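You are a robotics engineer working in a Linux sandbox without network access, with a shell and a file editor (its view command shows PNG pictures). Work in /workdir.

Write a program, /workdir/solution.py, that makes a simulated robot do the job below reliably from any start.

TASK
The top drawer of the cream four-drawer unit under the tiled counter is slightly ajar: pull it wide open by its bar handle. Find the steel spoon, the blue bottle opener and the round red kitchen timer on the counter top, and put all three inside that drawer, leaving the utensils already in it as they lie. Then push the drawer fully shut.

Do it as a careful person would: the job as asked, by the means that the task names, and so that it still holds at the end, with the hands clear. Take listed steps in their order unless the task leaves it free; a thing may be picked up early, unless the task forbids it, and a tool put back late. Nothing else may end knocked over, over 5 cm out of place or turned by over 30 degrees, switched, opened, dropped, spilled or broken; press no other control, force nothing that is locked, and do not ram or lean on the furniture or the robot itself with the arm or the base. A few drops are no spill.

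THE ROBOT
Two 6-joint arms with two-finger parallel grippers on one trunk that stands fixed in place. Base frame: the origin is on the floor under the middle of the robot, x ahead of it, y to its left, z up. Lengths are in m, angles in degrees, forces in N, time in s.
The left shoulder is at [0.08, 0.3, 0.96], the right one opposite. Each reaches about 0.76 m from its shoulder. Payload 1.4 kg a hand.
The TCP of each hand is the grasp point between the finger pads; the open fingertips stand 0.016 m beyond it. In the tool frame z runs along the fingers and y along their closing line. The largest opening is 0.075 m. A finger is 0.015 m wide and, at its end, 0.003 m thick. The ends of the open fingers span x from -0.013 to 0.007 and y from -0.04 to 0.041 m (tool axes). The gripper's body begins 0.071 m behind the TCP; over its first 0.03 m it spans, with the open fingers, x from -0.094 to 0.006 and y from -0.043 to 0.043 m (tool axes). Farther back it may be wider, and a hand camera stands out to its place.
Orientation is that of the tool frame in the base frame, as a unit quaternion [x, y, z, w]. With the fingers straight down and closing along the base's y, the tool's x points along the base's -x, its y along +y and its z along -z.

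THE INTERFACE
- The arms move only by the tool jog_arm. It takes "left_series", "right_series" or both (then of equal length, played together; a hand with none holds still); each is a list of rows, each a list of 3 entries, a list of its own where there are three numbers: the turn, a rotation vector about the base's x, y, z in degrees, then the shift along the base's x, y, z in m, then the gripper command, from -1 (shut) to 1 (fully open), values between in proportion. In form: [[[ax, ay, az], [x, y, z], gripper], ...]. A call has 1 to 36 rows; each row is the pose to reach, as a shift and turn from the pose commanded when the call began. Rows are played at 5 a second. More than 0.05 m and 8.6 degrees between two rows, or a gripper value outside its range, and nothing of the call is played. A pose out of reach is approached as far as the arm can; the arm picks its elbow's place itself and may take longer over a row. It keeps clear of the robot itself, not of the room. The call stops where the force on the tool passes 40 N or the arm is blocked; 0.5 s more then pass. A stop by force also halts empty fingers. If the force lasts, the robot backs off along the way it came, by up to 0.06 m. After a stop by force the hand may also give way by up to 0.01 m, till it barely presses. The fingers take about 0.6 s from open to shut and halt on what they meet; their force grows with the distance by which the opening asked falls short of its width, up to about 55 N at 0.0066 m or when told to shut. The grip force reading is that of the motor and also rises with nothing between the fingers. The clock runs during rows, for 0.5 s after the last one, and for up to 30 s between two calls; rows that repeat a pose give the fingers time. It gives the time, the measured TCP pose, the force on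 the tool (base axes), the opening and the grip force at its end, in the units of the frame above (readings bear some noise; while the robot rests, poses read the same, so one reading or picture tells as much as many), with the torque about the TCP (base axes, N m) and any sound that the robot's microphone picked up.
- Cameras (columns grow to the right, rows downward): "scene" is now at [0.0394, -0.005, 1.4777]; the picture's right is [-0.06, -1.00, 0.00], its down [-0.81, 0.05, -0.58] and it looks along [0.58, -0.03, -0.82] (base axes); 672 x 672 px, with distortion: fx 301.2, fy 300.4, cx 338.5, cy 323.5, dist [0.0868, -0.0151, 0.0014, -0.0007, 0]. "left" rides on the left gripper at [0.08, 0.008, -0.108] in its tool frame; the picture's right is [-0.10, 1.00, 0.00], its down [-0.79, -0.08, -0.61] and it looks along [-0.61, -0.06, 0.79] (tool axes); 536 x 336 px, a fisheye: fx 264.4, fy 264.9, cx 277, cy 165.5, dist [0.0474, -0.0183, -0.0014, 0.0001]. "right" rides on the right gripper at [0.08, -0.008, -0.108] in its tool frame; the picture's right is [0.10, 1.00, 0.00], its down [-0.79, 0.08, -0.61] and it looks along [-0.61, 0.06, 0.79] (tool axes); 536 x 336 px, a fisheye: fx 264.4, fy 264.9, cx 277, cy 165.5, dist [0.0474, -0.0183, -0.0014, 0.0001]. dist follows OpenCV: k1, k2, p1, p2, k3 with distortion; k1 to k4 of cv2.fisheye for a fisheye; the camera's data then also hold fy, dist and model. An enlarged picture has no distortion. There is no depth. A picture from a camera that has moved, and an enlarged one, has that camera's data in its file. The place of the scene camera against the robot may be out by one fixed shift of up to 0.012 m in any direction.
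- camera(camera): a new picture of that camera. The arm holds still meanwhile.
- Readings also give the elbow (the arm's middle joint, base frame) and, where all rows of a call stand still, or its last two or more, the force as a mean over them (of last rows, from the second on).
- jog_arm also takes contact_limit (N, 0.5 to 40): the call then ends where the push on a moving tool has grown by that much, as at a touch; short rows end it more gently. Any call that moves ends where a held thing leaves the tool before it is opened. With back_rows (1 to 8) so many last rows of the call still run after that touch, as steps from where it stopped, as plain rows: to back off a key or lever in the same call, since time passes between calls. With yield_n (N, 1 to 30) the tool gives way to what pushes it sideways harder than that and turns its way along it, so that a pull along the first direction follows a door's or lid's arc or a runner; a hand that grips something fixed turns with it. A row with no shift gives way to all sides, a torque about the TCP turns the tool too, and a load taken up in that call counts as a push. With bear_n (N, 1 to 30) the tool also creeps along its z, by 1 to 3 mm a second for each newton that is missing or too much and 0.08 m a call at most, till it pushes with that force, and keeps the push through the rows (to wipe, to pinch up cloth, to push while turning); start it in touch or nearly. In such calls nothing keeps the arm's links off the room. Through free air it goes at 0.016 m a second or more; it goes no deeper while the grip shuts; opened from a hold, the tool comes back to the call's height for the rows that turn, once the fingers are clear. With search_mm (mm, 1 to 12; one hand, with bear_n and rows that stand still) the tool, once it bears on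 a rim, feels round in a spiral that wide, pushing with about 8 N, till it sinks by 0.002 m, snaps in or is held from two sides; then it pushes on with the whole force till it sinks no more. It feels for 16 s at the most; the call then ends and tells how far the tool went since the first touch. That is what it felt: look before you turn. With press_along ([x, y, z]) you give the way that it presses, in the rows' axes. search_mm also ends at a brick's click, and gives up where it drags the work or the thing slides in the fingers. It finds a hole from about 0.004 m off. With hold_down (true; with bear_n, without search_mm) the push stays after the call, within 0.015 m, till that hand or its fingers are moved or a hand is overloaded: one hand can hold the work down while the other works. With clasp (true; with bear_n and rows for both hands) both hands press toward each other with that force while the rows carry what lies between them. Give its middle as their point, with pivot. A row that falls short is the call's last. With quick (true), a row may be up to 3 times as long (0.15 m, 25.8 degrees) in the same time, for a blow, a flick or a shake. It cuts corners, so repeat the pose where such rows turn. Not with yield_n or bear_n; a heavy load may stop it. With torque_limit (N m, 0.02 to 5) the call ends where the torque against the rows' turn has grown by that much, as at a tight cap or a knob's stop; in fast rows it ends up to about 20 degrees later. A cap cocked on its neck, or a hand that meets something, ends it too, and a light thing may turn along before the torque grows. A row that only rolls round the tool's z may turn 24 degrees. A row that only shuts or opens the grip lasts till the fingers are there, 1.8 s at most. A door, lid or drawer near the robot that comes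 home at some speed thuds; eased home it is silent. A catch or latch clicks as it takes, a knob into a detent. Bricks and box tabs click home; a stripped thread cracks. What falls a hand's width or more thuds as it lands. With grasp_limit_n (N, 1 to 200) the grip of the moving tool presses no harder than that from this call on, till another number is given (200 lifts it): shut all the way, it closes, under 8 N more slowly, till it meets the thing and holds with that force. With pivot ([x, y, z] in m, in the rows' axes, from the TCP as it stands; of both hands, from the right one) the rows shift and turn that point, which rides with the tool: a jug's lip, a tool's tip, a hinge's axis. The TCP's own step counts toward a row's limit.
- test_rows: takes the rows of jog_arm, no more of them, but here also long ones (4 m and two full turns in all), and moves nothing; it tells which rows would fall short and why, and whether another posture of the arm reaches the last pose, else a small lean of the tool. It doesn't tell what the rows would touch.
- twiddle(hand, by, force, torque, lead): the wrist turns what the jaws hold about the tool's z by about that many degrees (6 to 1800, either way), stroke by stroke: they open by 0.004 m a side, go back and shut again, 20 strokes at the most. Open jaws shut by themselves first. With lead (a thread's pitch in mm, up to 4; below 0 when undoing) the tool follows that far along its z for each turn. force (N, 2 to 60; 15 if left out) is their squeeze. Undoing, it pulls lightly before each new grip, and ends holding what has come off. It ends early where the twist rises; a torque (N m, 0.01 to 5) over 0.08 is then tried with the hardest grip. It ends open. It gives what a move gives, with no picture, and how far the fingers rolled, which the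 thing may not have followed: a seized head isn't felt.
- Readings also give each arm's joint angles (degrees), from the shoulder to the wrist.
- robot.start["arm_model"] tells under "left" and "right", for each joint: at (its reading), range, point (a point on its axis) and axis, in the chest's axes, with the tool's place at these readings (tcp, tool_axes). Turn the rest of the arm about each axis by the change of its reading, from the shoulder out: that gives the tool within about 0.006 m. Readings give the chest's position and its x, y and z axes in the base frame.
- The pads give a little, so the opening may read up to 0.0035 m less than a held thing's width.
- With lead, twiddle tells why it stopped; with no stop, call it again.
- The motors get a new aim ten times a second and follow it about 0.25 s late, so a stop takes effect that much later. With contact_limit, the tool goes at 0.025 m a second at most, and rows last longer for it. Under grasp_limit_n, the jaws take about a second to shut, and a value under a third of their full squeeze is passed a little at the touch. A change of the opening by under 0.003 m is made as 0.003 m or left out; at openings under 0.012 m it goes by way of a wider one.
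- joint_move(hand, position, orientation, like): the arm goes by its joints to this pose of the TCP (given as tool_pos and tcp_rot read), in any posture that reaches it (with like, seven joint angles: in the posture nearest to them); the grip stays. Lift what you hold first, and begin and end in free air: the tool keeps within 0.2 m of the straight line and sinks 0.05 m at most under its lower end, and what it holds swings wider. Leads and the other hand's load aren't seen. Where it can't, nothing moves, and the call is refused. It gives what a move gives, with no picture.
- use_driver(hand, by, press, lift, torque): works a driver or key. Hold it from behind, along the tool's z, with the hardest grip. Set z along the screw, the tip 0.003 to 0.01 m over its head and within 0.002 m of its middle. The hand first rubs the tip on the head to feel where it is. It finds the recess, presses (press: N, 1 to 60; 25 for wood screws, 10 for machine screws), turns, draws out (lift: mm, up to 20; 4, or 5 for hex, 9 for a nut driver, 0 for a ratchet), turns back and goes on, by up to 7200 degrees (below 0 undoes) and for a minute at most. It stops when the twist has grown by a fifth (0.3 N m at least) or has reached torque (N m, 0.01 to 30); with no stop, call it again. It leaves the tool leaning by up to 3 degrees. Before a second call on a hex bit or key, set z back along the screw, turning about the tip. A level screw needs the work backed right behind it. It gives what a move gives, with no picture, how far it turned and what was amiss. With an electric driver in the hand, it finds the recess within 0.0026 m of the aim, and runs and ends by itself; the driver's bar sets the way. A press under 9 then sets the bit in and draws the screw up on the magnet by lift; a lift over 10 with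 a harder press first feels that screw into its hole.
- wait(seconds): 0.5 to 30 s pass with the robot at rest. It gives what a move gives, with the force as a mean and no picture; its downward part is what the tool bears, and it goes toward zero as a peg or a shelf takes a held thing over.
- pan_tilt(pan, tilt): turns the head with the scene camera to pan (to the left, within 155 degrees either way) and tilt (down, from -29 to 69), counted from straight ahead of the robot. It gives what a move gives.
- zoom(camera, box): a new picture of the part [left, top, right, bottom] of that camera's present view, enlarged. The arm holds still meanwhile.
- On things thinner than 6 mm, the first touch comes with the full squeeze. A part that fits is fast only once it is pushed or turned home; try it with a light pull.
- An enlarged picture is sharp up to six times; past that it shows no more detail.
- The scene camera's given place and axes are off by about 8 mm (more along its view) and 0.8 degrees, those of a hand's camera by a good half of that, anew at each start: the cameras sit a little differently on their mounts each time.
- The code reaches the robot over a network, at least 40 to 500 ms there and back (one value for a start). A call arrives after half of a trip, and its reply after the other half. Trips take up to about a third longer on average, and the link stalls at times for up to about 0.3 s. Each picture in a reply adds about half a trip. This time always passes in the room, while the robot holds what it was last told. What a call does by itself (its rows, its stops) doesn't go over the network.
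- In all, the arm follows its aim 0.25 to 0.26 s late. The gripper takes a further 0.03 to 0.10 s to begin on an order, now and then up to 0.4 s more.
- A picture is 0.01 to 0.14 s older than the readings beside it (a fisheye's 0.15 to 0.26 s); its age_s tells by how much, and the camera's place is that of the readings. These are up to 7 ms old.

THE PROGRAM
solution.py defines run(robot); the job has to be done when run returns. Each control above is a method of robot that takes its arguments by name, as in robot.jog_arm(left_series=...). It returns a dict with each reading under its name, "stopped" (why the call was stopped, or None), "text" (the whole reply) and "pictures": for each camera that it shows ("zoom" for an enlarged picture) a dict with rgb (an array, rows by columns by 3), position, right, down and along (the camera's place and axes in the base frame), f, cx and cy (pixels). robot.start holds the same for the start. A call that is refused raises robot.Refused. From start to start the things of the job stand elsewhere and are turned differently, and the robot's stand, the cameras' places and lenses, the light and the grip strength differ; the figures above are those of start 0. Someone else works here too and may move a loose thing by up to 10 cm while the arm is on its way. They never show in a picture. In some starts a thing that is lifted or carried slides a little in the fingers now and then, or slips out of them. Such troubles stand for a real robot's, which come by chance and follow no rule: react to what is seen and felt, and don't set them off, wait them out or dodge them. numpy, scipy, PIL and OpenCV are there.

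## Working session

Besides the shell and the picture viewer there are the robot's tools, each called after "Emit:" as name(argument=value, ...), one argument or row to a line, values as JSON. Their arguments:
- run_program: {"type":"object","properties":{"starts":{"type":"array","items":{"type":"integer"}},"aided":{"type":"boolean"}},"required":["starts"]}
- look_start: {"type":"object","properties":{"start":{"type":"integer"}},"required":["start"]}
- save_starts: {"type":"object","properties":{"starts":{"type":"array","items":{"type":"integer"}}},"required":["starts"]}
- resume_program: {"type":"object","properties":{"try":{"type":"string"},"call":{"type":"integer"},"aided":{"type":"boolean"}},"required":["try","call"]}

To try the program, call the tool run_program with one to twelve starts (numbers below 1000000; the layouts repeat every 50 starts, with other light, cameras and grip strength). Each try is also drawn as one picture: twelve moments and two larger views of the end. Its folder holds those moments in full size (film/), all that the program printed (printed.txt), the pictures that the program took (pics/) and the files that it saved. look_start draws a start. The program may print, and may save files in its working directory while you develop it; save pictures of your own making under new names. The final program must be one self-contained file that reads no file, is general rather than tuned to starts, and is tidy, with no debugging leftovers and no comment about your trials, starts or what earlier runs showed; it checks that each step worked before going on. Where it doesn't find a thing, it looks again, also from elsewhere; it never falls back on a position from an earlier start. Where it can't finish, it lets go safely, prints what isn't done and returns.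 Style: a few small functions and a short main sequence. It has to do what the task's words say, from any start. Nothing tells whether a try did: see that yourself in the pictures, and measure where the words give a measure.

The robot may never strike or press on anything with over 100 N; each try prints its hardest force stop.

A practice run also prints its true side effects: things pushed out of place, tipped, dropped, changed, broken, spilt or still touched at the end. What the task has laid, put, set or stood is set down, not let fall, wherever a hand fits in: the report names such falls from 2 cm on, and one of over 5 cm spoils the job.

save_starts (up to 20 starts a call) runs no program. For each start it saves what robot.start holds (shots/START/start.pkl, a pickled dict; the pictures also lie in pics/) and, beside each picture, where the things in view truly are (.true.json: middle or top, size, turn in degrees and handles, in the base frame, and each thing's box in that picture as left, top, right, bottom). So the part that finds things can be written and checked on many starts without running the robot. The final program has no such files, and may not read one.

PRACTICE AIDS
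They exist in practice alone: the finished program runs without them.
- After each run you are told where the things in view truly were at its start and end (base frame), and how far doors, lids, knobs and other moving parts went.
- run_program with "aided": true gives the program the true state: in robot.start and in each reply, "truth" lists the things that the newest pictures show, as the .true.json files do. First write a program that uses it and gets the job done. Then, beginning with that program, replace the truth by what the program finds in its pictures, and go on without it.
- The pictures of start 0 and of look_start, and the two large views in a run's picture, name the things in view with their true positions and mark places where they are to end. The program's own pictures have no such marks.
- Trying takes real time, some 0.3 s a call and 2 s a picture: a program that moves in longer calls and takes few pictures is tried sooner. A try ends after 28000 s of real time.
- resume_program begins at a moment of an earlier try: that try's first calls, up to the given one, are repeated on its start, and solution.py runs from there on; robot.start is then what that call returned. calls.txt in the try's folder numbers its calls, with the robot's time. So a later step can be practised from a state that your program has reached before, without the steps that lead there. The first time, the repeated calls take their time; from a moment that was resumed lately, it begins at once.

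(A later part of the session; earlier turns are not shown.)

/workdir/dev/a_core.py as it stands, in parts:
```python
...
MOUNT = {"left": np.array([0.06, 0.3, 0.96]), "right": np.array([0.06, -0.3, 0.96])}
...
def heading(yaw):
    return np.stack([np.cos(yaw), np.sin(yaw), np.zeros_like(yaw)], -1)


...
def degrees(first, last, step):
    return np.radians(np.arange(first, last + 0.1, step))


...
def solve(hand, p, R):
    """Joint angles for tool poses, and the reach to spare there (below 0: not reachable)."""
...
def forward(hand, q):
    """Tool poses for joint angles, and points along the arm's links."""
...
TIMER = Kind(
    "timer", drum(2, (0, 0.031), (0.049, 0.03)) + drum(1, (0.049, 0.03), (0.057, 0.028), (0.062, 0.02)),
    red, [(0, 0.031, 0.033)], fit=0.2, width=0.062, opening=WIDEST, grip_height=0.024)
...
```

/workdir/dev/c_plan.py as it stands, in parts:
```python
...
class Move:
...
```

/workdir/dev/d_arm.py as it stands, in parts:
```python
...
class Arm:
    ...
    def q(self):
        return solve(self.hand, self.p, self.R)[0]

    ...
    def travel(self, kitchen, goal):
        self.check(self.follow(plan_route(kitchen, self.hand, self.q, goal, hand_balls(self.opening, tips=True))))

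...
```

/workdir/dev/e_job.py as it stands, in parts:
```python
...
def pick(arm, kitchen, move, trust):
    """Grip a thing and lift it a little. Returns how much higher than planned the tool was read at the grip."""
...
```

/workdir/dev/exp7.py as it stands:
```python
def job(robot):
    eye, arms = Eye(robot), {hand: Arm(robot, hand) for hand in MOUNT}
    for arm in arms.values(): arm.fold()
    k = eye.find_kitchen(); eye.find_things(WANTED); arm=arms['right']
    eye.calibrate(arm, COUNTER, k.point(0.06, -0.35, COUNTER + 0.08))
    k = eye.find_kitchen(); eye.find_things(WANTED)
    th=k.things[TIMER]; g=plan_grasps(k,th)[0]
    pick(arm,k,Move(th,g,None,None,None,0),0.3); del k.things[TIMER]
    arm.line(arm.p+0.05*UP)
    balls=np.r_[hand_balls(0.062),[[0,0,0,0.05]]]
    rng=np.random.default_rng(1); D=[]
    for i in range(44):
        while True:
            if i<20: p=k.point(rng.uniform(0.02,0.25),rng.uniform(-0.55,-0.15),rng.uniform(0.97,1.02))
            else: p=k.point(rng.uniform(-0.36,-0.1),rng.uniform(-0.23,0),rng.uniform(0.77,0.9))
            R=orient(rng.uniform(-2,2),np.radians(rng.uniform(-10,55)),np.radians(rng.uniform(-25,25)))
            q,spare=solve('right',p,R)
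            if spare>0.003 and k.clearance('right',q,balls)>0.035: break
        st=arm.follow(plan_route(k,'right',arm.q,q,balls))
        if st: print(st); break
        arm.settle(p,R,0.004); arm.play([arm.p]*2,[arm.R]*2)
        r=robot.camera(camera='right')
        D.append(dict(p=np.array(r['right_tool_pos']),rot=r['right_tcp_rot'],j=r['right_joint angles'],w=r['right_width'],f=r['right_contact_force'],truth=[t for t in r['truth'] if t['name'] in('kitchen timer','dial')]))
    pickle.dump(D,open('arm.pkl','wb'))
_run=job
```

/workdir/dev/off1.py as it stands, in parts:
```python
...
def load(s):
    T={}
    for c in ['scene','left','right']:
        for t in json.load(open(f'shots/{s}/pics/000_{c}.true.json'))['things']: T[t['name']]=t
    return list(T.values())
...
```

View /workdir/pics/mont.png

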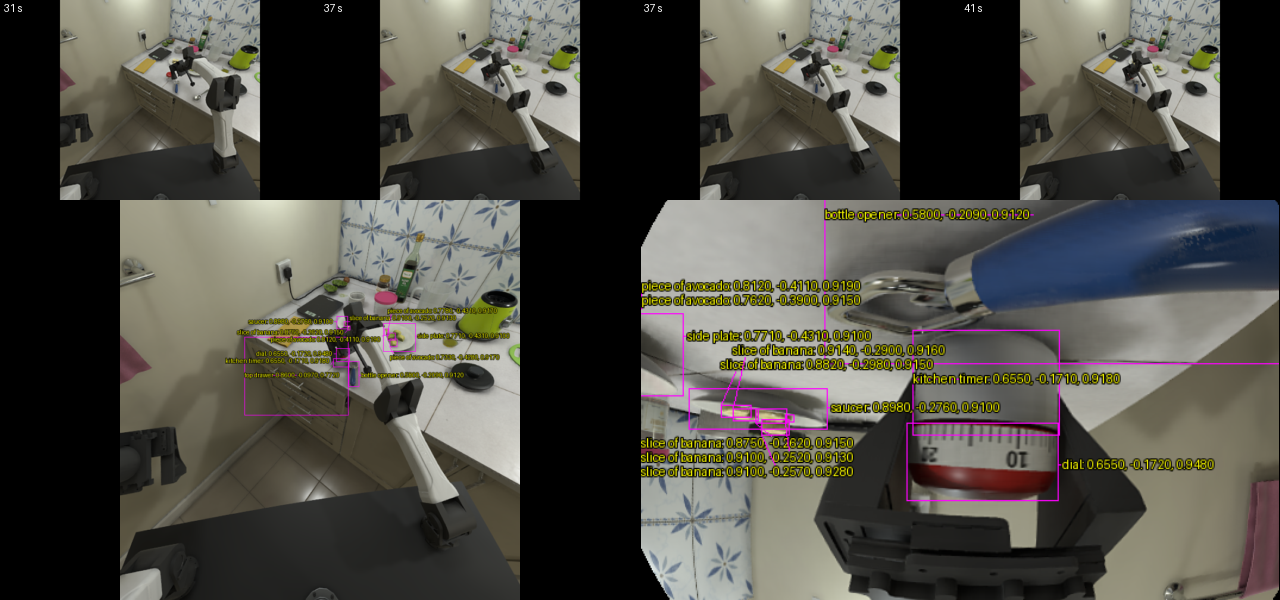

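```bash
cd /workdir; python - <<'EOF'
s=open('dev/exp7.py').read()
s=s.replace("r=robot.camera(camera='right')","r=dict(arm.state,truth=robot.camera(camera='right')['truth'])")
s=s.replace("    pick(arm,k,Move(th,g,None,None,None,0),0.3); del k.things[TIMER]","    try: pick(arm,k,Move(th,g,None,None,None,0),0.3)\n    except Trouble as e: print(e,arm.force,solve('right',arm.p,arm.R)[1])\n    del k.things[TIMER]")
s=s.replace("if st: print(st); break","if st: print(st[:80],arm.force,solve('right',arm.p,arm.R)[1]); continue")
s=s.replace("    pickle.dump(D,","    arm.travel(k,np.radians([0,-10,100,70,0,0])); robot.pan_tilt(pan=150,tilt=0)\n    pickle.dump(D,")
open('dev/exp7.py','w').write(s)
EOF
cat dev/a_core.py dev/b_cam.py dev/c_plan.py dev/d_arm.py dev/e_job.py dev/z_dbg.py dev/exp7.py > solution.py
```

```text
(no output)
```

Emit:
run_program(
  starts=[51],
  aided=true,
)

```text
start 51: the program ran to its end; ended at 271 s after 211 calls; force stops 5, the hardest at 40 N; side effects: timer is still touched; timer/top is still touched; picture: runs/015_start51/film.png
truly, at the start (base frame, m): top drawer middle [0.86, -0.097, 0.772], slid to 0.05 (shut 0.0, open 0.475); bottle opener middle [0.58, -0.209, 0.912], turned -15.0 degrees; steel spoon middle [0.476, -0.378, 0.908], turned 121.0 degrees; kitchen timer middle [0.679, -0.17, 0.917], turned -135.0 degrees; dial middle [0.679, -0.17, 0.948], turned to 0.0 degrees (shut 0.0, open 355.0); hand towel middle [0.52, 0.588, 1.116], its own corners [[0.406, 0.678, 0.989], [0.609, 0.481, 0.992], [0.626, 0.504, 0.995], [0.43, 0.696, 0.999]], 7% lying open; left cupboard door middle [0.38, -0.367, 0.506], turned to 0.0 degrees (shut 0.0, open 108.0); blender lid middle [0.499, -0.64, 0.922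], turned -135.0 degrees
truly, at the end (base frame, m): top drawer middle [0.86, -0.097, 0.772], slid to 0.05 (shut 0.0, open 0.475); bottle opener middle [0.565, -0.262, 0.911], turned -1.0 degrees; steel spoon middle [0.476, -0.378, 0.908], turned 121.0 degrees; kitchen timer middle [0.312, -0.292, 1.052], turned -167.0 degrees; dial middle [0.324, -0.291, 1.08], turned to -0.0 degrees (shut 0.0, open 355.0); blender lid middle [0.499, -0.64, 0.922], turned -135.0 degrees; hand towel middle [0.52, 0.588, 1.116], its own corners [[0.406, 0.678, 0.989], [0.609, 0.481, 0.992], [0.626, 0.504, 0.995], [0.43, 0.696, 0.999]], 7% lying open
truly, parts that move: top drawer slides from 0 (shut) to 475 (open) mm: 50 at the start, 50 to 50 on the way, 50 at the end; dial turns from 0 (shut) to 355 (open) degrees: 0 at the start, 0 to 0.2 on the way, -0 at the end; left cupboard door turns from 0 (shut) to 108 (open) degrees: 0 at the start, 0 to 0 on the way, 0 at the end; second drawer slides from 0 (shut) to 475 (open) mm: 0 at the start, 0 to 0 on the way, 0 at the end
the right arm was stopped: stopped in row 4 (right hand): the force on the tool passed its limit at 40 N (the readings are from after the stop); the commanded pose is now the measured one [-7.6 -0.7 -6.7] 0.003648226209032379
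stopped in row 5 (right hand): the force on the tool passed its limit at 40 N (t [7.4 1.2 0.5] 0.0031598686978164814
```

Emit:
run_program(
  starts=[53,105,156,361],
  aided=true,
)

```text
start 53: the program ran to its end; ended at 358 s after 218 calls; force stops 1, the hardest at 40 N; side effects: timer is still touched; timer/top is still touched; picture: runs/016_start53/film.png
truly, at the start (base frame, m): top drawer middle [0.896, -0.132, 0.772], slid to 0.05 (shut 0.0, open 0.475); bottle opener middle [0.607, -0.235, 0.912], turned -74.0 degrees; steel spoon middle [0.581, -0.433, 0.908], turned 60.0 degrees; kitchen timer middle [0.698, -0.327, 0.917], turned -47.0 degrees; hand towel middle [0.556, 0.553, 1.116], its own corners [[0.441, 0.642, 0.989], [0.645, 0.446, 0.992], [0.662, 0.468, 0.995], [0.465, 0.661, 0.999]], 7% lying open; dial middle [0.698, -0.327, 0.948], turned to 0.0 degrees (shut 0.0, open 355.0); left cupboard door middle [0.416, -0.403, 0.506], turned to 0.0 degrees (shut 0.0, open 108.0); blender lid middle [0.534, -0.675, 0.922], turned -135.0 degrees
truly, at the end (base frame, m): top drawer middle [0.896, -0.132, 0.772], slid to 0.05 (shut 0.0, open 0.475); bottle opener middle [0.574, -0.275, 0.912], turned -76.0 degrees; steel spoon middle [0.581, -0.433, 0.908], turned 60.0 degrees; kitchen timer middle [0.326, -0.296, 1.035], turned -69.0 degrees; dial middle [0.34, -0.297, 1.062], turned to -0.0 degrees (shut 0.0, open 355.0); hand towel middle [0.556, 0.553, 1.116], its own corners [[0.441, 0.642, 0.989], [0.645, 0.446, 0.992], [0.662, 0.468, 0.995], [0.465, 0.661, 0.999]], 7% lying open
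truly, parts that move: top drawer slides from 0 (shut) to 475 (open) mm: 50 at the start, 50 to 50 on the way, 50 at the end; dial turns from 0 (shut) to 355 (open) degrees: 0 at the start, 0 to 0.2 on the way, -0 at the end; left cupboard door turns from 0 (shut) to 108 (open) degrees: 0 at the start, 0 to 0 on the way, 0 at the end; second drawer slides from 0 (shut) to 475 (open) mm: 0 at the start, 0 to 0 on the way, 0 at the end
stopped in row 17 (right hand): the arm was blocked; the commanded pose is now t [-12.5  -8.9  -1.7] 0.00029077130004417917
stopped in row 6 (right hand): the force on the tool passed its limit at 40 N (t [-9.  -5.5 -5.3] 0.003738865507619704

start 105: the program ran to its end; ended at 297 s after 218 calls; force stops 0; side effects: timer is still touched; timer/top is still touched; picture: runs/016_start105/film.png
truly, at the start (base frame, m): top drawer middle [0.86, -0.097, 0.772], slid to 0.05 (shut 0.0, open 0.475); bottle opener middle [0.636, -0.25, 0.912], turned 136.0 degrees; steel spoon middle [0.575, -0.375, 0.908], turned -106.0 degrees; kitchen timer middle [0.643, -0.143, 0.917], turned 2.0 degrees; dial middle [0.643, -0.143, 0.948], turned to 0.0 degrees (shut 0.0, open 355.0); hand towel middle [0.52, 0.588, 1.116], its own corners [[0.406, 0.678, 0.989], [0.609, 0.481, 0.992], [0.626, 0.504, 0.995], [0.43, 0.696, 0.999]], 7% lying open; left cupboard door middle [0.38, -0.367, 0.506], turned to 0.0 degrees (shut 0.0, open 108.0); blender lid middle [0.499, -0.64, 0.922], turned -135.0 degrees
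truly, at the end (base frame, m): top drawer middle [0.86, -0.097, 0.772], slid to 0.05 (shut 0.0, open 0.475); bottle opener middle [0.636, -0.25, 0.912], turned 136.0 degrees; steel spoon middle [0.575, -0.375, 0.908], turned -106.0 degrees; kitchen timer middle [0.322, -0.294, 1.03], turned -18.0 degrees; dial middle [0.332, -0.294, 1.058], turned to 1.6 degrees (shut 0.0, open 355.0); blender lid middle [0.499, -0.64, 0.922], turned -135.0 degrees; hand towel middle [0.52, 0.588, 1.116], its own corners [[0.406, 0.678, 0.989], [0.609, 0.481, 0.992], [0.626, 0.504, 0.995], [0.43, 0.696, 0.999]], 7% lying open; piece of avocado middle [0.733, -0.428, 0.917], turned 165.0 degrees
truly, parts that move: top drawer slides from 0 (shut) to 475 (open) mm: 50 at the start, 50 to 50 on the way, 50 at the end; dial turns from 0 (shut) to 355 (open) degrees: 0 at the start, 0 to 1.8 on the way, 1.6 at the end; left cupboard door turns from 0 (shut) to 108 (open) degrees: 0 at the start, 0 to 0 on the way, 0 at the end

start 156: the program ran to its end; ended at 355 s after 228 calls; force stops 0; side effects: timer is still touched; timer/top is still touched; picture: runs/016_start156/film.png
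truly, at the start (base frame, m): top drawer middle [0.896, -0.132, 0.772], slid to 0.05 (shut 0.0, open 0.475); bottle opener middle [0.678, -0.319, 0.912], turned 0.0 degrees; steel spoon middle [0.544, -0.387, 0.908], turned -54.0 degrees; kitchen timer middle [0.58, -0.238, 0.917], turned -28.0 degrees; dial middle [0.58, -0.238, 0.948], turned to 0.0 degrees (shut 0.0, open 355.0); hand towel middle [0.556, 0.553, 1.116], its own corners [[0.441, 0.642, 0.989], [0.645, 0.446, 0.992], [0.662, 0.468, 0.995], [0.465, 0.661, 0.999]], 7% lying open; left cupboard door middle [0.416, -0.403, 0.506], turned to 0.0 degrees (shut 0.0, open 108.0); blender lid middle [0.534, -0.675, 0.922], turned -135.0 degrees
truly, at the end (base frame, m): top drawer middle [0.896, -0.132, 0.772], slid to 0.05 (shut 0.0, open 0.475); bottle opener middle [0.678, -0.319, 0.912], turned 0.0 degrees; steel spoon middle [0.544, -0.387, 0.908], turned -54.0 degrees; kitchen timer middle [0.321, -0.292, 1.03], turned -47.0 degrees; dial middle [0.315, -0.293, 1.06], turned to 0.1 degrees (shut 0.0, open 355.0); hand towel middle [0.556, 0.553, 1.116], its own corners [[0.441, 0.642, 0.989], [0.645, 0.446, 0.992], [0.662, 0.468, 0.995], [0.465, 0.661, 0.999]], 7% lying open
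truly, parts that move: top drawer slides from 0 (shut) to 475 (open) mm: 50 at the start, 50 to 50 on the way, 50 at the end; dial turns from 0 (shut) to 355 (open) degrees: 0 at the start, 0 to 0.2 on the way, 0.1 at the end; left cupboard door turns from 0 (shut) to 108 (open) degrees: 0 at the start, 0 to 0 on the way, 0 at the end

start 361: the program ran to its end; ended at 293 s after 209 calls; force stops 0; side effects: timer tipped; timer on the floor; timer was dropped, not set down; picture: runs/016_start361/film.png
truly, at the start (base frame, m): top drawer middle [0.79, -0.167, 0.772], slid to 0.05 (shut 0.0, open 0.475); bottle opener middle [0.561, -0.293, 0.912], turned 130.0 degrees; steel spoon middle [0.415, -0.431, 0.908], turned -4.0 degrees; kitchen timer middle [0.608, -0.24, 0.917], turned -135.0 degrees; dial middle [0.608, -0.24, 0.948], turned to 0.0 degrees (shut 0.0, open 355.0); hand towel middle [0.45, 0.518, 1.116], its own corners [[0.335, 0.607, 0.989], [0.539, 0.411, 0.992], [0.556, 0.433, 0.995], [0.359, 0.625, 0.999]], 7% lying open; left cupboard door middle [0.31, -0.438, 0.506], turned to 0.0 degrees (shut 0.0, open 108.0); piece of avocado middle [0.662, -0.499, 0.917], turned 165.0 degrees; piece of avocado middle [0.691, -0.461, 0.915], turned -115.0 degrees
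truly, at the end (base frame, m): top drawer middle [0.79, -0.167, 0.772], slid to 0.05 (shut 0.0, open 0.475); bottle opener middle [0.561, -0.293, 0.912], turned 130.0 degrees; steel spoon middle [0.415, -0.431, 0.908], turned -4.0 degrees; kitchen timer middle [0.377, -0.029, 0.031], turned 0.0 degrees; hand towel middle [0.45, 0.518, 1.116], its own corners [[0.335, 0.607, 0.989], [0.539, 0.411, 0.992], [0.556, 0.433, 0.995], [0.359, 0.625, 0.999]], 7% lying open; piece of avocado middle [0.662, -0.499, 0.917], turned 165.0 degrees; piece of avocado middle [0.691, -0.461, 0.915], turned -115.0 degrees; blender lid middle [0.428, -0.711, 0.922], turned -135.0 degrees
truly, parts that move: top drawer slides from 0 (shut) to 475 (open) mm: 50 at the start, 50 to 50 on the way, 50 at the end; dial turns from 0 (shut) to 355 (open) degrees: 0 at the start, 0 to 5.2 on the way, 5.2 at the end; left cupboard door turns from 0 (shut) to 108 (open) degrees: 0 at the start, 0 to 0 on the way, 0 at the end
stopped in row 4 (right hand): the held thing left the tool; the commanded pose  [ 4.9  4.8 -0.8] 0.10472938638439633
```

```bash
cd /workdir; cat > dev/t10.py <<'EOF'
exec(open('dev/lib.py').read())
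from scipy.optimize import least_squares
np.set_printoptions(precision=1,suppress=True,linewidth=200)
def fk(q): 
    p,R,l=forward('right',q); return p,R,l
def torque(q):
    # gravity torque per joint with rough masses
    def U(q):
        p,R,l=fk(q); a=MOUNT['right'][2]
        return 1.2*(l[...,0,2]+a)/2+1.0*(l[...,0,2]+l[...,3,2])/2+0.4*l[...,3,2]+0.4*l[...,4,2]+0.8*(p-0.1*R[...,2]-0.03*R[...,0])[...,2]+0.1*p[...,2]
    return np.stack([(U(q+1e-4*np.eye(6)[i])-U(q))/1e-4*9.81 for i in range(6)],-1)
for f in sorted(glob.glob('runs/01[56]*/arm.pkl')):
    D=[d for d in pickle.load(open(f,'rb')) if any(t['name']=='kitchen timer' for t in d['truth']) and d['w']>0.05]
    P=np.array([d['p'] for d in D]); R=Rotation.from_quat([d['rot'] for d in D]).as_matrix(); q,sp=solve('right',P,R)
    T=np.array([[t['centre'] for t in d['truth'] if t['name']=='kitchen timer'][0] for d in D]); tau=torque(q); F=np.array([d['f'] for d in D])
    def model(x,use):
        dq=x[3:9]*use[0]-tau*x[9:15]*use[1]-np.sign(tau)*x[15:21]*use[2]
        p,S,_=fk(q+dq); return p+S@x[:3]
    print(f,len(D))
    for use in ([0,0,0],[1,0,0],[0,1,0],[1,1,0],[1,1,1]):
        r=least_squares(lambda x:np.r_[(model(x,use)-T).ravel()*1e3,x[3:9]/0.05,x[9:15]/0.02,x[15:]/0.02],np.zeros(21),loss='soft_l1',f_scale=2)
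        res=(model(r.x,use)-T)*1e3
        print('  ',use,'rms',np.sqrt((res**2).mean(0)),'hold',r.x[:3]*1e3,'off',np.degrees(r.x[3:9]),'comp',np.degrees(r.x[9:15]),*(['lash',np.degrees(r.x[15:])] if use[2] else []))
    o=np.argsort(sp); print('   spare',(sp[o]*1e3)[:12],'\n   F',np.linalg.norm(F[o],axis=1)[:12], 'tau',np.abs(tau).mean(0))
EOF
python dev/t10.py
```

```text
runs/015_start51/arm.pkl 43
   [0, 0, 0] rms [ 5.7 11.6  4.2] hold [14.6 -5.9  2. ] off [0. 0. 0. 0. 0. 0.] comp [0. 0. 0. 0. 0. 0.]
   [1, 0, 0] rms [2.5 8.5 2.6] hold [ 8.9 -1.6 -5.2] off [-1.8  2.1 -1.7  2.5  1.5 -0. ] comp [0. 0. 0. 0. 0. 0.]
   [0, 1, 0] rms [6.8 9.  2.6] hold [ 8.  -6.  -0.7] off [ 0. -0. -0. -0.  0.  0.] comp [-0.   0.1 -0.   2.8  1.7 -0.2]
   [1, 1, 0] rms [2.2 8.9 1.9] hold [ 8.7 -1.8 -7.6] off [-1.5  4.2 -3.3  3.1  0.6 -0. ] comp [-0.  -0.1  0.1  0.4 -2.2 -0.6]
   [1, 1, 1] rms [2.  9.  1.9] hold [ 7.7 -2.  -7.2] off [-1.6  3.5 -2.9  2.7  0.7 -0. ] comp [-0.  -0.1  0.1  0.7 -2.5 -0.4] lash [ 0.   0.5 -0.4  0.4  0.4 -1. ]
   spare [ 7.7 10.5 10.5 10.6 13.3 13.8 14.9 16.3 22.6 25.4 28.3 30.1] 
   F [ 6.   2.4  9.8  6.5  9.9  2.3  9.5  2.3  6.7 11.8  4.6  4.7] tau [ 0.  10.7  5.8  0.6  0.2  0. ]
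runs/016_start105/arm.pkl 44
   [0, 0, 0] rms [2.7 8.8 3.2] hold [10.9  0.1 16.6] off [0. 0. 0. 0. 0. 0.] comp [0. 0. 0. 0. 0. 0.]
   [1, 0, 0] rms [1.7 3.5 1.9] hold [4.6 2.4 9.4] off [-1.5  1.6 -0.8  1.5  1.9  0. ] comp [0. 0. 0. 0. 0. 0.]
   [0, 1, 0] rms [4.  5.6 2.3] hold [ 4.8 -2.3 10.1] off [ 0.  0. -0.  0.  0. -0.] comp [ 0.   0.1  0.1  0.3 -1.  -0.3]
   [1, 1, 0] rms [1.5 3.5 1.8] hold [4.4 2.3 5.6] off [-1.4  3.1 -1.2  1.9  1.6 -0. ] comp [-0.  -0.1 -0.  -0.7 -3.4 -0. ]
   [1, 1, 1] rms [1.4 3.5 1.8] hold [4.4 2.3 5.6] off [-1.4  2.7 -1.   1.6  1.6 -0. ] comp [-0.  -0.1 -0.  -0.7 -3.9 -0. ] lash [-0.   0.4 -0.2  0.3  0.1 -0. ]
   spare [ 3.8  7.1 11.7 16.4 20.3 20.4 22.1 26.8 26.8 26.9 27.1 27.6] 
   F [5.  2.  5.5 2.9 3.4 9.1 8.1 4.5 9.9 3.1 6.2 6.2] tau [ 0.  10.4  5.9  0.6  0.1  0. ]
runs/016_start156/arm.pkl 44
   [0, 0, 0] rms [1.5 2.7 5.8] hold [10.5  0.9 16.4] off [0. 0. 0. 0. 0. 0.] comp [0. 0. 0. 0. 0. 0.]
   [1, 0, 0] rms [1.6 2.1 5.2] hold [ 7.6  1.3 11.8] off [ 0.1  1.4 -1.3  1.  -0.4 -0. ] comp [0. 0. 0. 0. 0. 0.]
   [0, 1, 0] rms [1.6 2.1 4.5] hold [ 8.   0.6 10.9] off [ 0. -0.  0. -0. -0. -0.] comp [ 0.   0.1 -0.1  0.1 -1.5  0.2]
   [1, 1, 0] rms [1.6 1.9 3.9] hold [ 8.7  1.3 15.3] off [ 0.  -1.9  4.  -0.1 -0.4 -0. ] comp [-0.   0.2 -0.7  0.8  0.8  0.5]
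   [1, 1, 1] rms [1.7 1.8 3.9] hold [ 9.1  1.4 15.5] off [-0.  -1.6  3.5 -0.1 -0.3 -0. ] comp [ 0.   0.2 -0.7  0.6 -0.1  0.2] lash [ 0.  -0.3  0.5  0.2  0.1  0.6]
   spare [ 3.9  6.2  7.4  8.3  8.7  8.9 12.9 17.  17.4 21.3 22.3 22.4] 
   F [6.1 9.6 4.2 3.9 4.7 5.7 6.7 5.7 7.4 3.9 4.8 4.8] tau [ 0.  10.9  5.9  0.6  0.1  0. ]
runs/016_start361/arm.pkl 39
   [0, 0, 0] rms [ 3.5  2.2 10.6] hold [10.1 -0.2  5.6] off [0. 0. 0. 0. 0. 0.] comp [0. 0. 0. 0. 0. 0.]
   [1, 0, 0] rms [3.7 2.6 7.5] hold [7.7 2.4 3.2] off [ 0.5  3.4 -4.8  5.1 -2.   0. ] comp [0. 0. 0. 0. 0. 0.]
   [0, 1, 0] rms [4.4 3.2 7.9] hold [10.   0.1  3. ] off [-0. -0.  0.  0. -0.  0.] comp [-0.   0.1 -0.2  1.5 -1.1  0.3]
   [1, 1, 0] rms [3.  2.2 7.4] hold [10.2  1.5 12.8] off [ 0.7 -2.3  0.2  2.2 -2.2  0. ] comp [ 0.   0.3 -0.4  2.   3.   0.4]
   [1, 1, 1] rms [3.  2.2 7.4] hold [10.7  1.8 12.4] off [ 0.6 -1.8  0.1  2.2 -2.1 -0. ] comp [-0.   0.3 -0.5  1.9  3.1  0.2] lash [-0.  -0.3  0.  -0.  -0.2  0.7]
   spare [ 5.4  8.2 12.2 15.4 18.7 20.  20.2 27.8 30.2 33.8 35.  36.2] 
   F [3.5 1.2 4.3 5.3 3.3 7.6 1.9 3.  2.9 5.3 4.2 3.4] tau [0.  9.  5.7 0.6 0.1 0. ]
runs/016_start53/arm.pkl 42
   [0, 0, 0] rms [ 3.8 16.   5.1] hold [ 3.2  1.5 21.7] off [0. 0. 0. 0. 0. 0.] comp [0. 0. 0. 0. 0. 0.]
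   [1, 0, 0] rms [4.  8.7 3.1] hold [-10.6   2.8   7.4] off [-1.4  2.8 -1.4  2.8  0.9  0. ] comp [0. 0. 0. 0. 0. 0.]
   [0, 1, 0] rms [ 4.4 12.1  3. ] hold [-5.3 -0.4 18.2] off [-0.  0.  0. -0.  0. -0.] comp [-0.   0.1  0.   2.7 -0.8 -0.4]
   [1, 1, 0] rms [3.3 9.  2. ] hold [-11.2   2.4  -2.1] off [-1.3  8.  -5.1  4.9  0.4 -0. ] comp [ 0.  -0.2  0.2 -1.5 -6.3 -0.3]
   [1, 1, 1] rms [3.1 9.  2. ] hold [-11.2   2.3  -1.9] off [-1.3  6.9 -4.3  4.4  0.5  0. ] comp [ 0.  -0.2  0.3 -1.1 -8.6 -0.2] lash [ 0.   0.7 -0.6 -0.1  0.7 -1.6]
   spare [ 5.1  6.5  8.2  8.9 10.5 12.8 15.8 16.2 23.4 26.3 28.1 28.6] 
   F [ 5.7 10.6  7.1  5.7  5.8 14.4  5.9  5.3  5.5  9.3  5.7  1. ] tau [ 0.  10.7  5.8  0.6  0.1  0. ]
```

```bash
cd /workdir; cat >> dev/t10.py <<'EOF'
    sg=np.sign(np.diff(q,axis=0,prepend=q[:1]))
    def model2(x):
        p,S,_=fk(q+x[3:9]-sg*x[9:15]); return p+S@x[:3]
    r=least_squares(lambda x:np.r_[(model2(x)-T).ravel()*1e3,x[3:9]/0.05,x[9:15]/0.02],np.zeros(15),loss='soft_l1',f_scale=2)
    res=(T-model2(r.x))*1e3
    print('   DIR rms',np.sqrt((res**2).mean(0)),'hold',r.x[:3]*1e3,'off',np.degrees(r.x[3:9]),'lash',np.degrees(r.x[9:]))
    r=least_squares(lambda x:np.r_[(model(x,[1,0,0])-T).ravel()*1e3,x[3:9]/0.05,x[9:15]/0.02,x[15:]/0.02],np.zeros(21),loss='soft_l1',f_scale=2)
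    res=(T-model(r.x,[1,0,0]))*1e3; side=(res*heading(q[:,0]+np.pi/2)).sum(1)
    print('   side',' '.join(f'{a:.0f}{"+" if s>0 else "-"}' for a,s in zip(side,sg[:,0])))
    print('   toolz',' '.join(f'{a:.0f}' for a in np.einsum('ni,ni->n',res,R[:,:,2])))
EOF
python dev/t10.py | grep -E "runs|DIR|side|toolz"
```

```text
runs/015_start51/arm.pkl 43
   DIR rms [2.7 8.  2.6] hold [ 8.8 -1.5 -5.5] off [-1.7  2.2 -1.9  2.8  1.5 -0. ] lash [-0.1 -0.  -0.   0.  -0.5 -1.9]
   side 17- 12+ 10+ 11- 7+ 13- 9+ 7+ 14- 10+ 9+ 10+ 8+ 15- 15+ 10- 14+ 10+ 17- -7+ -4- -4- -1- -5+ -0+ -1- -9+ -4+ -4- -6+ -6- -0- 0+ -2+ 4- -7+ -0- -1- -4+ 1- -4+ -3- -5-
   toolz 14 5 2 4 -6 11 -5 -3 5 -3 -6 -2 -7 8 -10 1 -6 7 4 2 -1 -2 -2 -4 0 -2 -3 1 -0 1 -3 0 -0 0 3 0 -2 -1 -2 -2 1 1 -3
runs/016_start105/arm.pkl 44
   DIR rms [1.6 3.2 1.8] hold [3.8 2.4 8.7] off [-1.4  1.8 -1.   1.7  1.8  0. ] lash [ 0.2  0.  -0.1 -0.   0.  -1.3]
   side 4- 6- 6- 7+ 1+ 4- 2+ 3- 3- 2- 2+ 4- 5+ 3- 2+ 1+ 5- 4+ 6- 3+ -2+ 1- -1+ -3+ -4+ -1- -4+ -1+ -1- -5+ -5- -2- -0- -5+ -0+ -1- -5+ -1+ -4- -6+ -2- 2- -0+ -2+
   toolz 2 1 6 -1 2 3 -1 1 -1 -0 -3 6 -2 1 -2 -2 -1 -2 2 -1 0 2 -0 -1 -1 -2 -2 -0 0 0 -2 -1 -2 -2 -0 -1 -2 -0 -1 1 -1 2 -1 -1
runs/016_start156/arm.pkl 44
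   DIR rms [1.7 2.  4.9] hold [ 7.3  1.2 11.3] off [ 0.1  1.6 -1.6  1.3 -0.5  0. ] lash [ 0.1  0.1 -0.   0.   0.2 -0. ]
   side -6- 0- 1+ 2- -2+ 2- 0+ 2+ 2- 1+ 2- -1+ 1- 3+ 0- -2+ 2- 0+ -3+ 1- -2+ 0- -2+ 4+ -1+ 2- 1- -2+ -1+ 2- -2+ -1- -2+ 1- -3+ 2+ -2- -3+ 1+ -0- -4- -1+ -0- 2+
   toolz -12 -10 -9 -8 -8 -8 -8 -7 -4 -4 -1 -4 -4 -4 -2 -5 0 0 2 1 1 1 0 3 3 3 1 1 1 1 -1 1 1 1 1 1 -1 -1 3 1 1 2 3 3
runs/016_start361/arm.pkl 39
   DIR rms [3.8 2.4 6.7] hold [7.1 2.2 3.1] off [ 0.6  4.4 -6.3  6.7 -2.1 -0. ] lash [-0.   0.4 -0.1  0.4 -0.3 -1.4]
   side -3- -4- -3- -0+ -1+ 0- 2+ 2- -1+ -1- 1+ 0- 1+ -2- 2+ 2- -1+ -2- -1+ -2- 2+ -4+ 1- -1+ -3+ 3- -4+ 3+ 4- 7- -5+ 1+ -8- -1- -4+ 4+ 2- -6+ 2+
   toolz -6 -8 -4 -8 -5 -5 -7 -5 -8 -9 -4 -3 -2 -3 -9 -1 0 1 -2 -2 -3 8 0 2 -4 4 7 13 8 6 12 16 7 7 5 16 10 12 9
runs/016_start53/arm.pkl 42
   DIR rms [3.6 8.  3. ] hold [-11.3   2.4   8.1] off [-1.2  2.6 -1.1  3.3  1.1 -0. ] lash [ 0.2  0.1  0.1  0.3  0.2 -7.9]
   side 15- 16- 9+ 6- 1+ 4- 9- 9- 7+ 10- 10+ 6+ 5+ 10- 8+ 17- 8+ 4+ 14- 17+ -6+ -3+ -5- -11+ -7+ 1- -6+ -6- -10- -11+ -2- -13+ -0+ -3- -12+ -3+ -5- -10+ -6+ -8- -2+ -2-
   toolz 4 15 5 7 1 3 -0 12 1 2 -2 -1 1 -0 -2 6 -3 -1 9 -9 -6 -2 -4 -9 -2 -1 -0 2 -6 -5 -3 -4 -1 -1 -5 1 -1 1 3 -7 -3 -2
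```

```bash
cd /workdir; cat > dev/t11.py <<'EOF'
exec(open('dev/lib.py').read())
from scipy.optimize import least_squares
np.set_printoptions(precision=1,suppress=True,linewidth=200)
for f in sorted(glob.glob('runs/01[56]*/arm.pkl')):
    D=[d for d in pickle.load(open(f,'rb')) if any(t['name']=='kitchen timer' for t in d['truth']) and d['w']>0.05]
    P=np.array([d['p'] for d in D]); R=Rotation.from_quat([d['rot'] for d in D]).as_matrix(); q,sp=solve('right',P,R)
    T=np.array([[t['centre'] for t in d['truth'] if t['name']=='kitchen timer'][0] for d in D])
    J=np.array([d['j'] for d in D]); 
    print(f,'q vs read',(np.degrees(q)-J[:,[0,1,3,4,5,6]]).mean(0),(np.degrees(q)-J[:,[0,1,3,4,5,6]]).std(0))
    t=np.linspace(0,1,len(D))[:,None]
    def model(x,use):
        d=q-q.mean(0); p,S,_=forward('right',q+x[3:9]+use[0]*x[9:15]*d+use[1]*x[15:21]*d*d)
        return p+np.einsum('nij,nj->ni',S,x[:3]+t*x[21:24]*use[2])+use[3]*x[24:27]
    for use in ([1,0,0,0],[0,0,1,1],[1,0,1,0],[1,1,1,0]):
        r=least_squares(lambda x:np.r_[(model(x,use)-T).ravel()*1e3,x[3:9]/0.03,x[9:21]/0.03,x[21:]/0.01],np.zeros(27),loss='soft_l1',f_scale=2)
        res=(model(r.x,use)-T)*1e3
        print('  ',use,'rms',np.sqrt((res**2).mean(0)),'hold',r.x[:3]*1e3,'off',np.degrees(r.x[3:9]),'gain%',r.x[9:15]*100,'drift',r.x[21:24]*1e3,*([r.x[24:]*1e3] if use[3] else []),*([r.x[15:21]*100] if use[1] else []))
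EOF
python dev/t11.py
```

```text
runs/015_start51/arm.pkl q vs read [  0.    0.1  -0.1   0.1 -87.    0. ] [ 0.1  0.1  0.2  0.1 48.   0.1]
   [1, 0, 0, 0] rms [1.7 2.  1.6] hold [  8.5  -2.4 -10.1] off [-0.6  3.4 -3.2  3.5 -0.3 -0. ] gain% [-4.  -1.   1.2  0.7  0.5 -0.2] drift [0. 0. 0.]
   [0, 0, 1, 1] rms [1.1 1.2 1.5] hold [ 6.7 -2.7 -9.9] off [-0.3  0.8 -0.4  5.6 -0.4  0. ] gain% [-0.  0.  0. -0.  0.  0.] drift [3.8 1.4 1.3] [19.6  4.4 -3.3]
   [1, 0, 1, 0] rms [1.7 1.8 1.6] hold [ 7.8 -2.1 -7.4] off [-0.5  3.4 -3.4  3.7 -0.5 -0. ] gain% [-4.  -0.3  1.7  1.2  0.4  0.1] drift [ 1.4 -0.3 -4.3]
   [1, 1, 1, 0] rms [1.6 1.8 1.2] hold [ 7.2 -1.6 -7.9] off [-0.7  3.3 -3.5  4.  -0.3 -0. ] gain% [-3.9 -0.5  1.5  0.7  0.1  1.1] drift [ 1.8 -0.  -2.6] [ 0.6  1.6  0.7 -0.7  0.7 -1. ]
runs/016_start105/arm.pkl q vs read [  0.    0.1  -0.2   0.1 -81.1   0. ] [ 0.1  0.1  0.2  0.1 39.7  0.1]
   [1, 0, 0, 0] rms [1.5 1.4 1.3] hold [5.7 2.1 7.4] off [-0.7  2.1 -1.5  1.6  0.2  0. ] gain% [-1.9 -0.5  0.2 -0.8  1.4 -3. ] drift [0. 0. 0.]
   [0, 0, 1, 1] rms [0.7 0.8 1.1] hold [3.9 1.6 8. ] off [-0.2  0.6  0.2  2.7  0.1  0. ] gain% [-0.  0.  0. -0.  0.  0.] drift [2.8 0.4 3.8] [11.1 -1.2  0.7]
   [1, 0, 1, 0] rms [1.3 1.4 1.3] hold [4.2 1.9 8.1] off [-0.7  2.  -1.4  1.5  0.1  0. ] gain% [-1.9 -0.5  0.3 -0.3  1.3 -3.2] drift [ 3.6  1.  -0.4]
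   [1, 1, 1, 0] rms [1.2 1.2 0.9] hold [3.7 3.3 9.1] off [-0.8  1.8 -1.5  1.9  0.1  0. ] gain% [-1.8 -0.5  0.2 -0.8  1.  -1.6] drift [ 3.7  0.7 -0.3] [-0.   1.8 -0.3  0.6  0.3 -2.5]
runs/016_start156/arm.pkl q vs read [ -0.    0.1  -0.1   0.1 -84.4   0. ] [ 0.1  0.1  0.2  0.1 43.7  0.1]
   [1, 0, 0, 0] rms [1.3 1.8 3.7] hold [ 9.4  1.4 12. ] off [ 0.1  1.3 -1.4  0.6 -0.7 -0. ] gain% [-0.3  2.9  2.3  0.9  0.8 -2.2] drift [0. 0. 0.]
   [0, 0, 1, 1] rms [1.1 1.2 2.3] hold [1.9 1.3 6.6] off [ 0.2  1.1  0.3 -0.2 -1.6 -0. ] gain% [ 0. -0. -0. -0. -0. -0.] drift [11.4 -0.2 11.9] [0.3 2.6 6.6]
   [1, 0, 1, 0] rms [1.  1.1 2.4] hold [2.4 1.6 9.2] off [ 0.3  0.2  0.2  0.1 -1.3 -0. ] gain% [-0.2  1.3  0.3 -0.3 -0.9  0.1] drift [10.4 -0.4  9.9]
   [1, 1, 1, 0] rms [0.9 1.1 2.4] hold [ 2.9  1.9 10. ] off [ 0.3  0.2 -0.   0.3 -1.4 -0. ] gain% [-0.2  1.4  0.4 -0.5 -0.9  0. ] drift [ 9.9 -0.4  9.1] [-0.1 -0.5 -0.1 -0.3  0.7 -0.2]
runs/016_start361/arm.pkl q vs read [  0.    0.1  -0.1   0.  -82.5   0. ] [ 0.1  0.1  0.1  0.1 40.5  0.1]
   [1, 0, 0, 0] rms [2.3 2.7 6.1] hold [10.   0.7  3.8] off [ 0.2  2.1 -3.   2.6 -1.  -0. ] gain% [-0.1  5.7  5.1  4.1  2.   0.8] drift [0. 0. 0.]
   [0, 0, 1, 1] rms [1.1 1.5 2.6] hold [ 3.7 -0.3 -9.8] off [ 0.3  0.5 -0.1  0.5 -1.6  0. ] gain% [-0.  0.  0. -0.  0.  0.] drift [12.   1.8 30.8] [0.9 1.9 1.1]
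   [1, 0, 1, 0] rms [1.1 1.6 2.4] hold [  4.4   0.  -12.8] off [ 0.4  1.3 -0.6  0.1 -1.3  0. ] gain% [-0.3  0.8  1.7  2.5  2.7  0.3] drift [11.1  1.2 29. ]
   [1, 1, 1, 0] rms [1.1 1.4 2.4] hold [  4.4  -0.4 -11.9] off [ 0.5  1.5 -0.9  0.7 -1.3  0. ] gain% [-0.3  0.8  1.6  2.2  2.7  0.4] drift [10.7  1.3 27.6] [-0.6  0.1 -0.8 -0.9 -0.   0.7]
runs/016_start53/arm.pkl q vs read [  0.    0.1  -0.2   0.1 -89.3   0. ] [ 0.1  0.1  0.2  0.1 45.9  0.1]
   [1, 0, 0, 0] rms [2.8 2.7 1.8] hold [-5.9  1.8  6.2] off [-0.7  3.5 -2.7  3.6 -0.2  0. ] gain% [-3.8 -2.1 -0.7 -3.   0.9 -2.3] drift [0. 0. 0.]
   [0, 0, 1, 1] rms [1.4 1.  1. ] hold [-6.2  2.1  7.6] off [ 0.3  0.8 -0.1  5.9 -0.1  0. ] gain% [ 0. -0.  0.  0.  0.  0.] drift [2.5 0.4 1.6] [22.4 -3.7 -2.9]
   [1, 0, 1, 0] rms [2.3 2.6 1.8] hold [-6.5  2.6 12. ] off [-0.8  3.4 -3.1  4.2 -0.2 -0. ] gain% [-3.7 -0.8  0.2 -2.6  0.1 -1.3] drift [ 1.8 -1.  -7.1]
   [1, 1, 1, 0] rms [2.2 2.1 1.3] hold [-8.2  5.6  9. ] off [-0.8  3.4 -2.9  4.  -0.9 -0. ] gain% [-3.7 -1.6  0.  -2.2  1.1  0.1] drift [ 4.1 -0.2 -4. ] [ 0.5  1.9  0.1 -0.4  1.7 -6.4]
```

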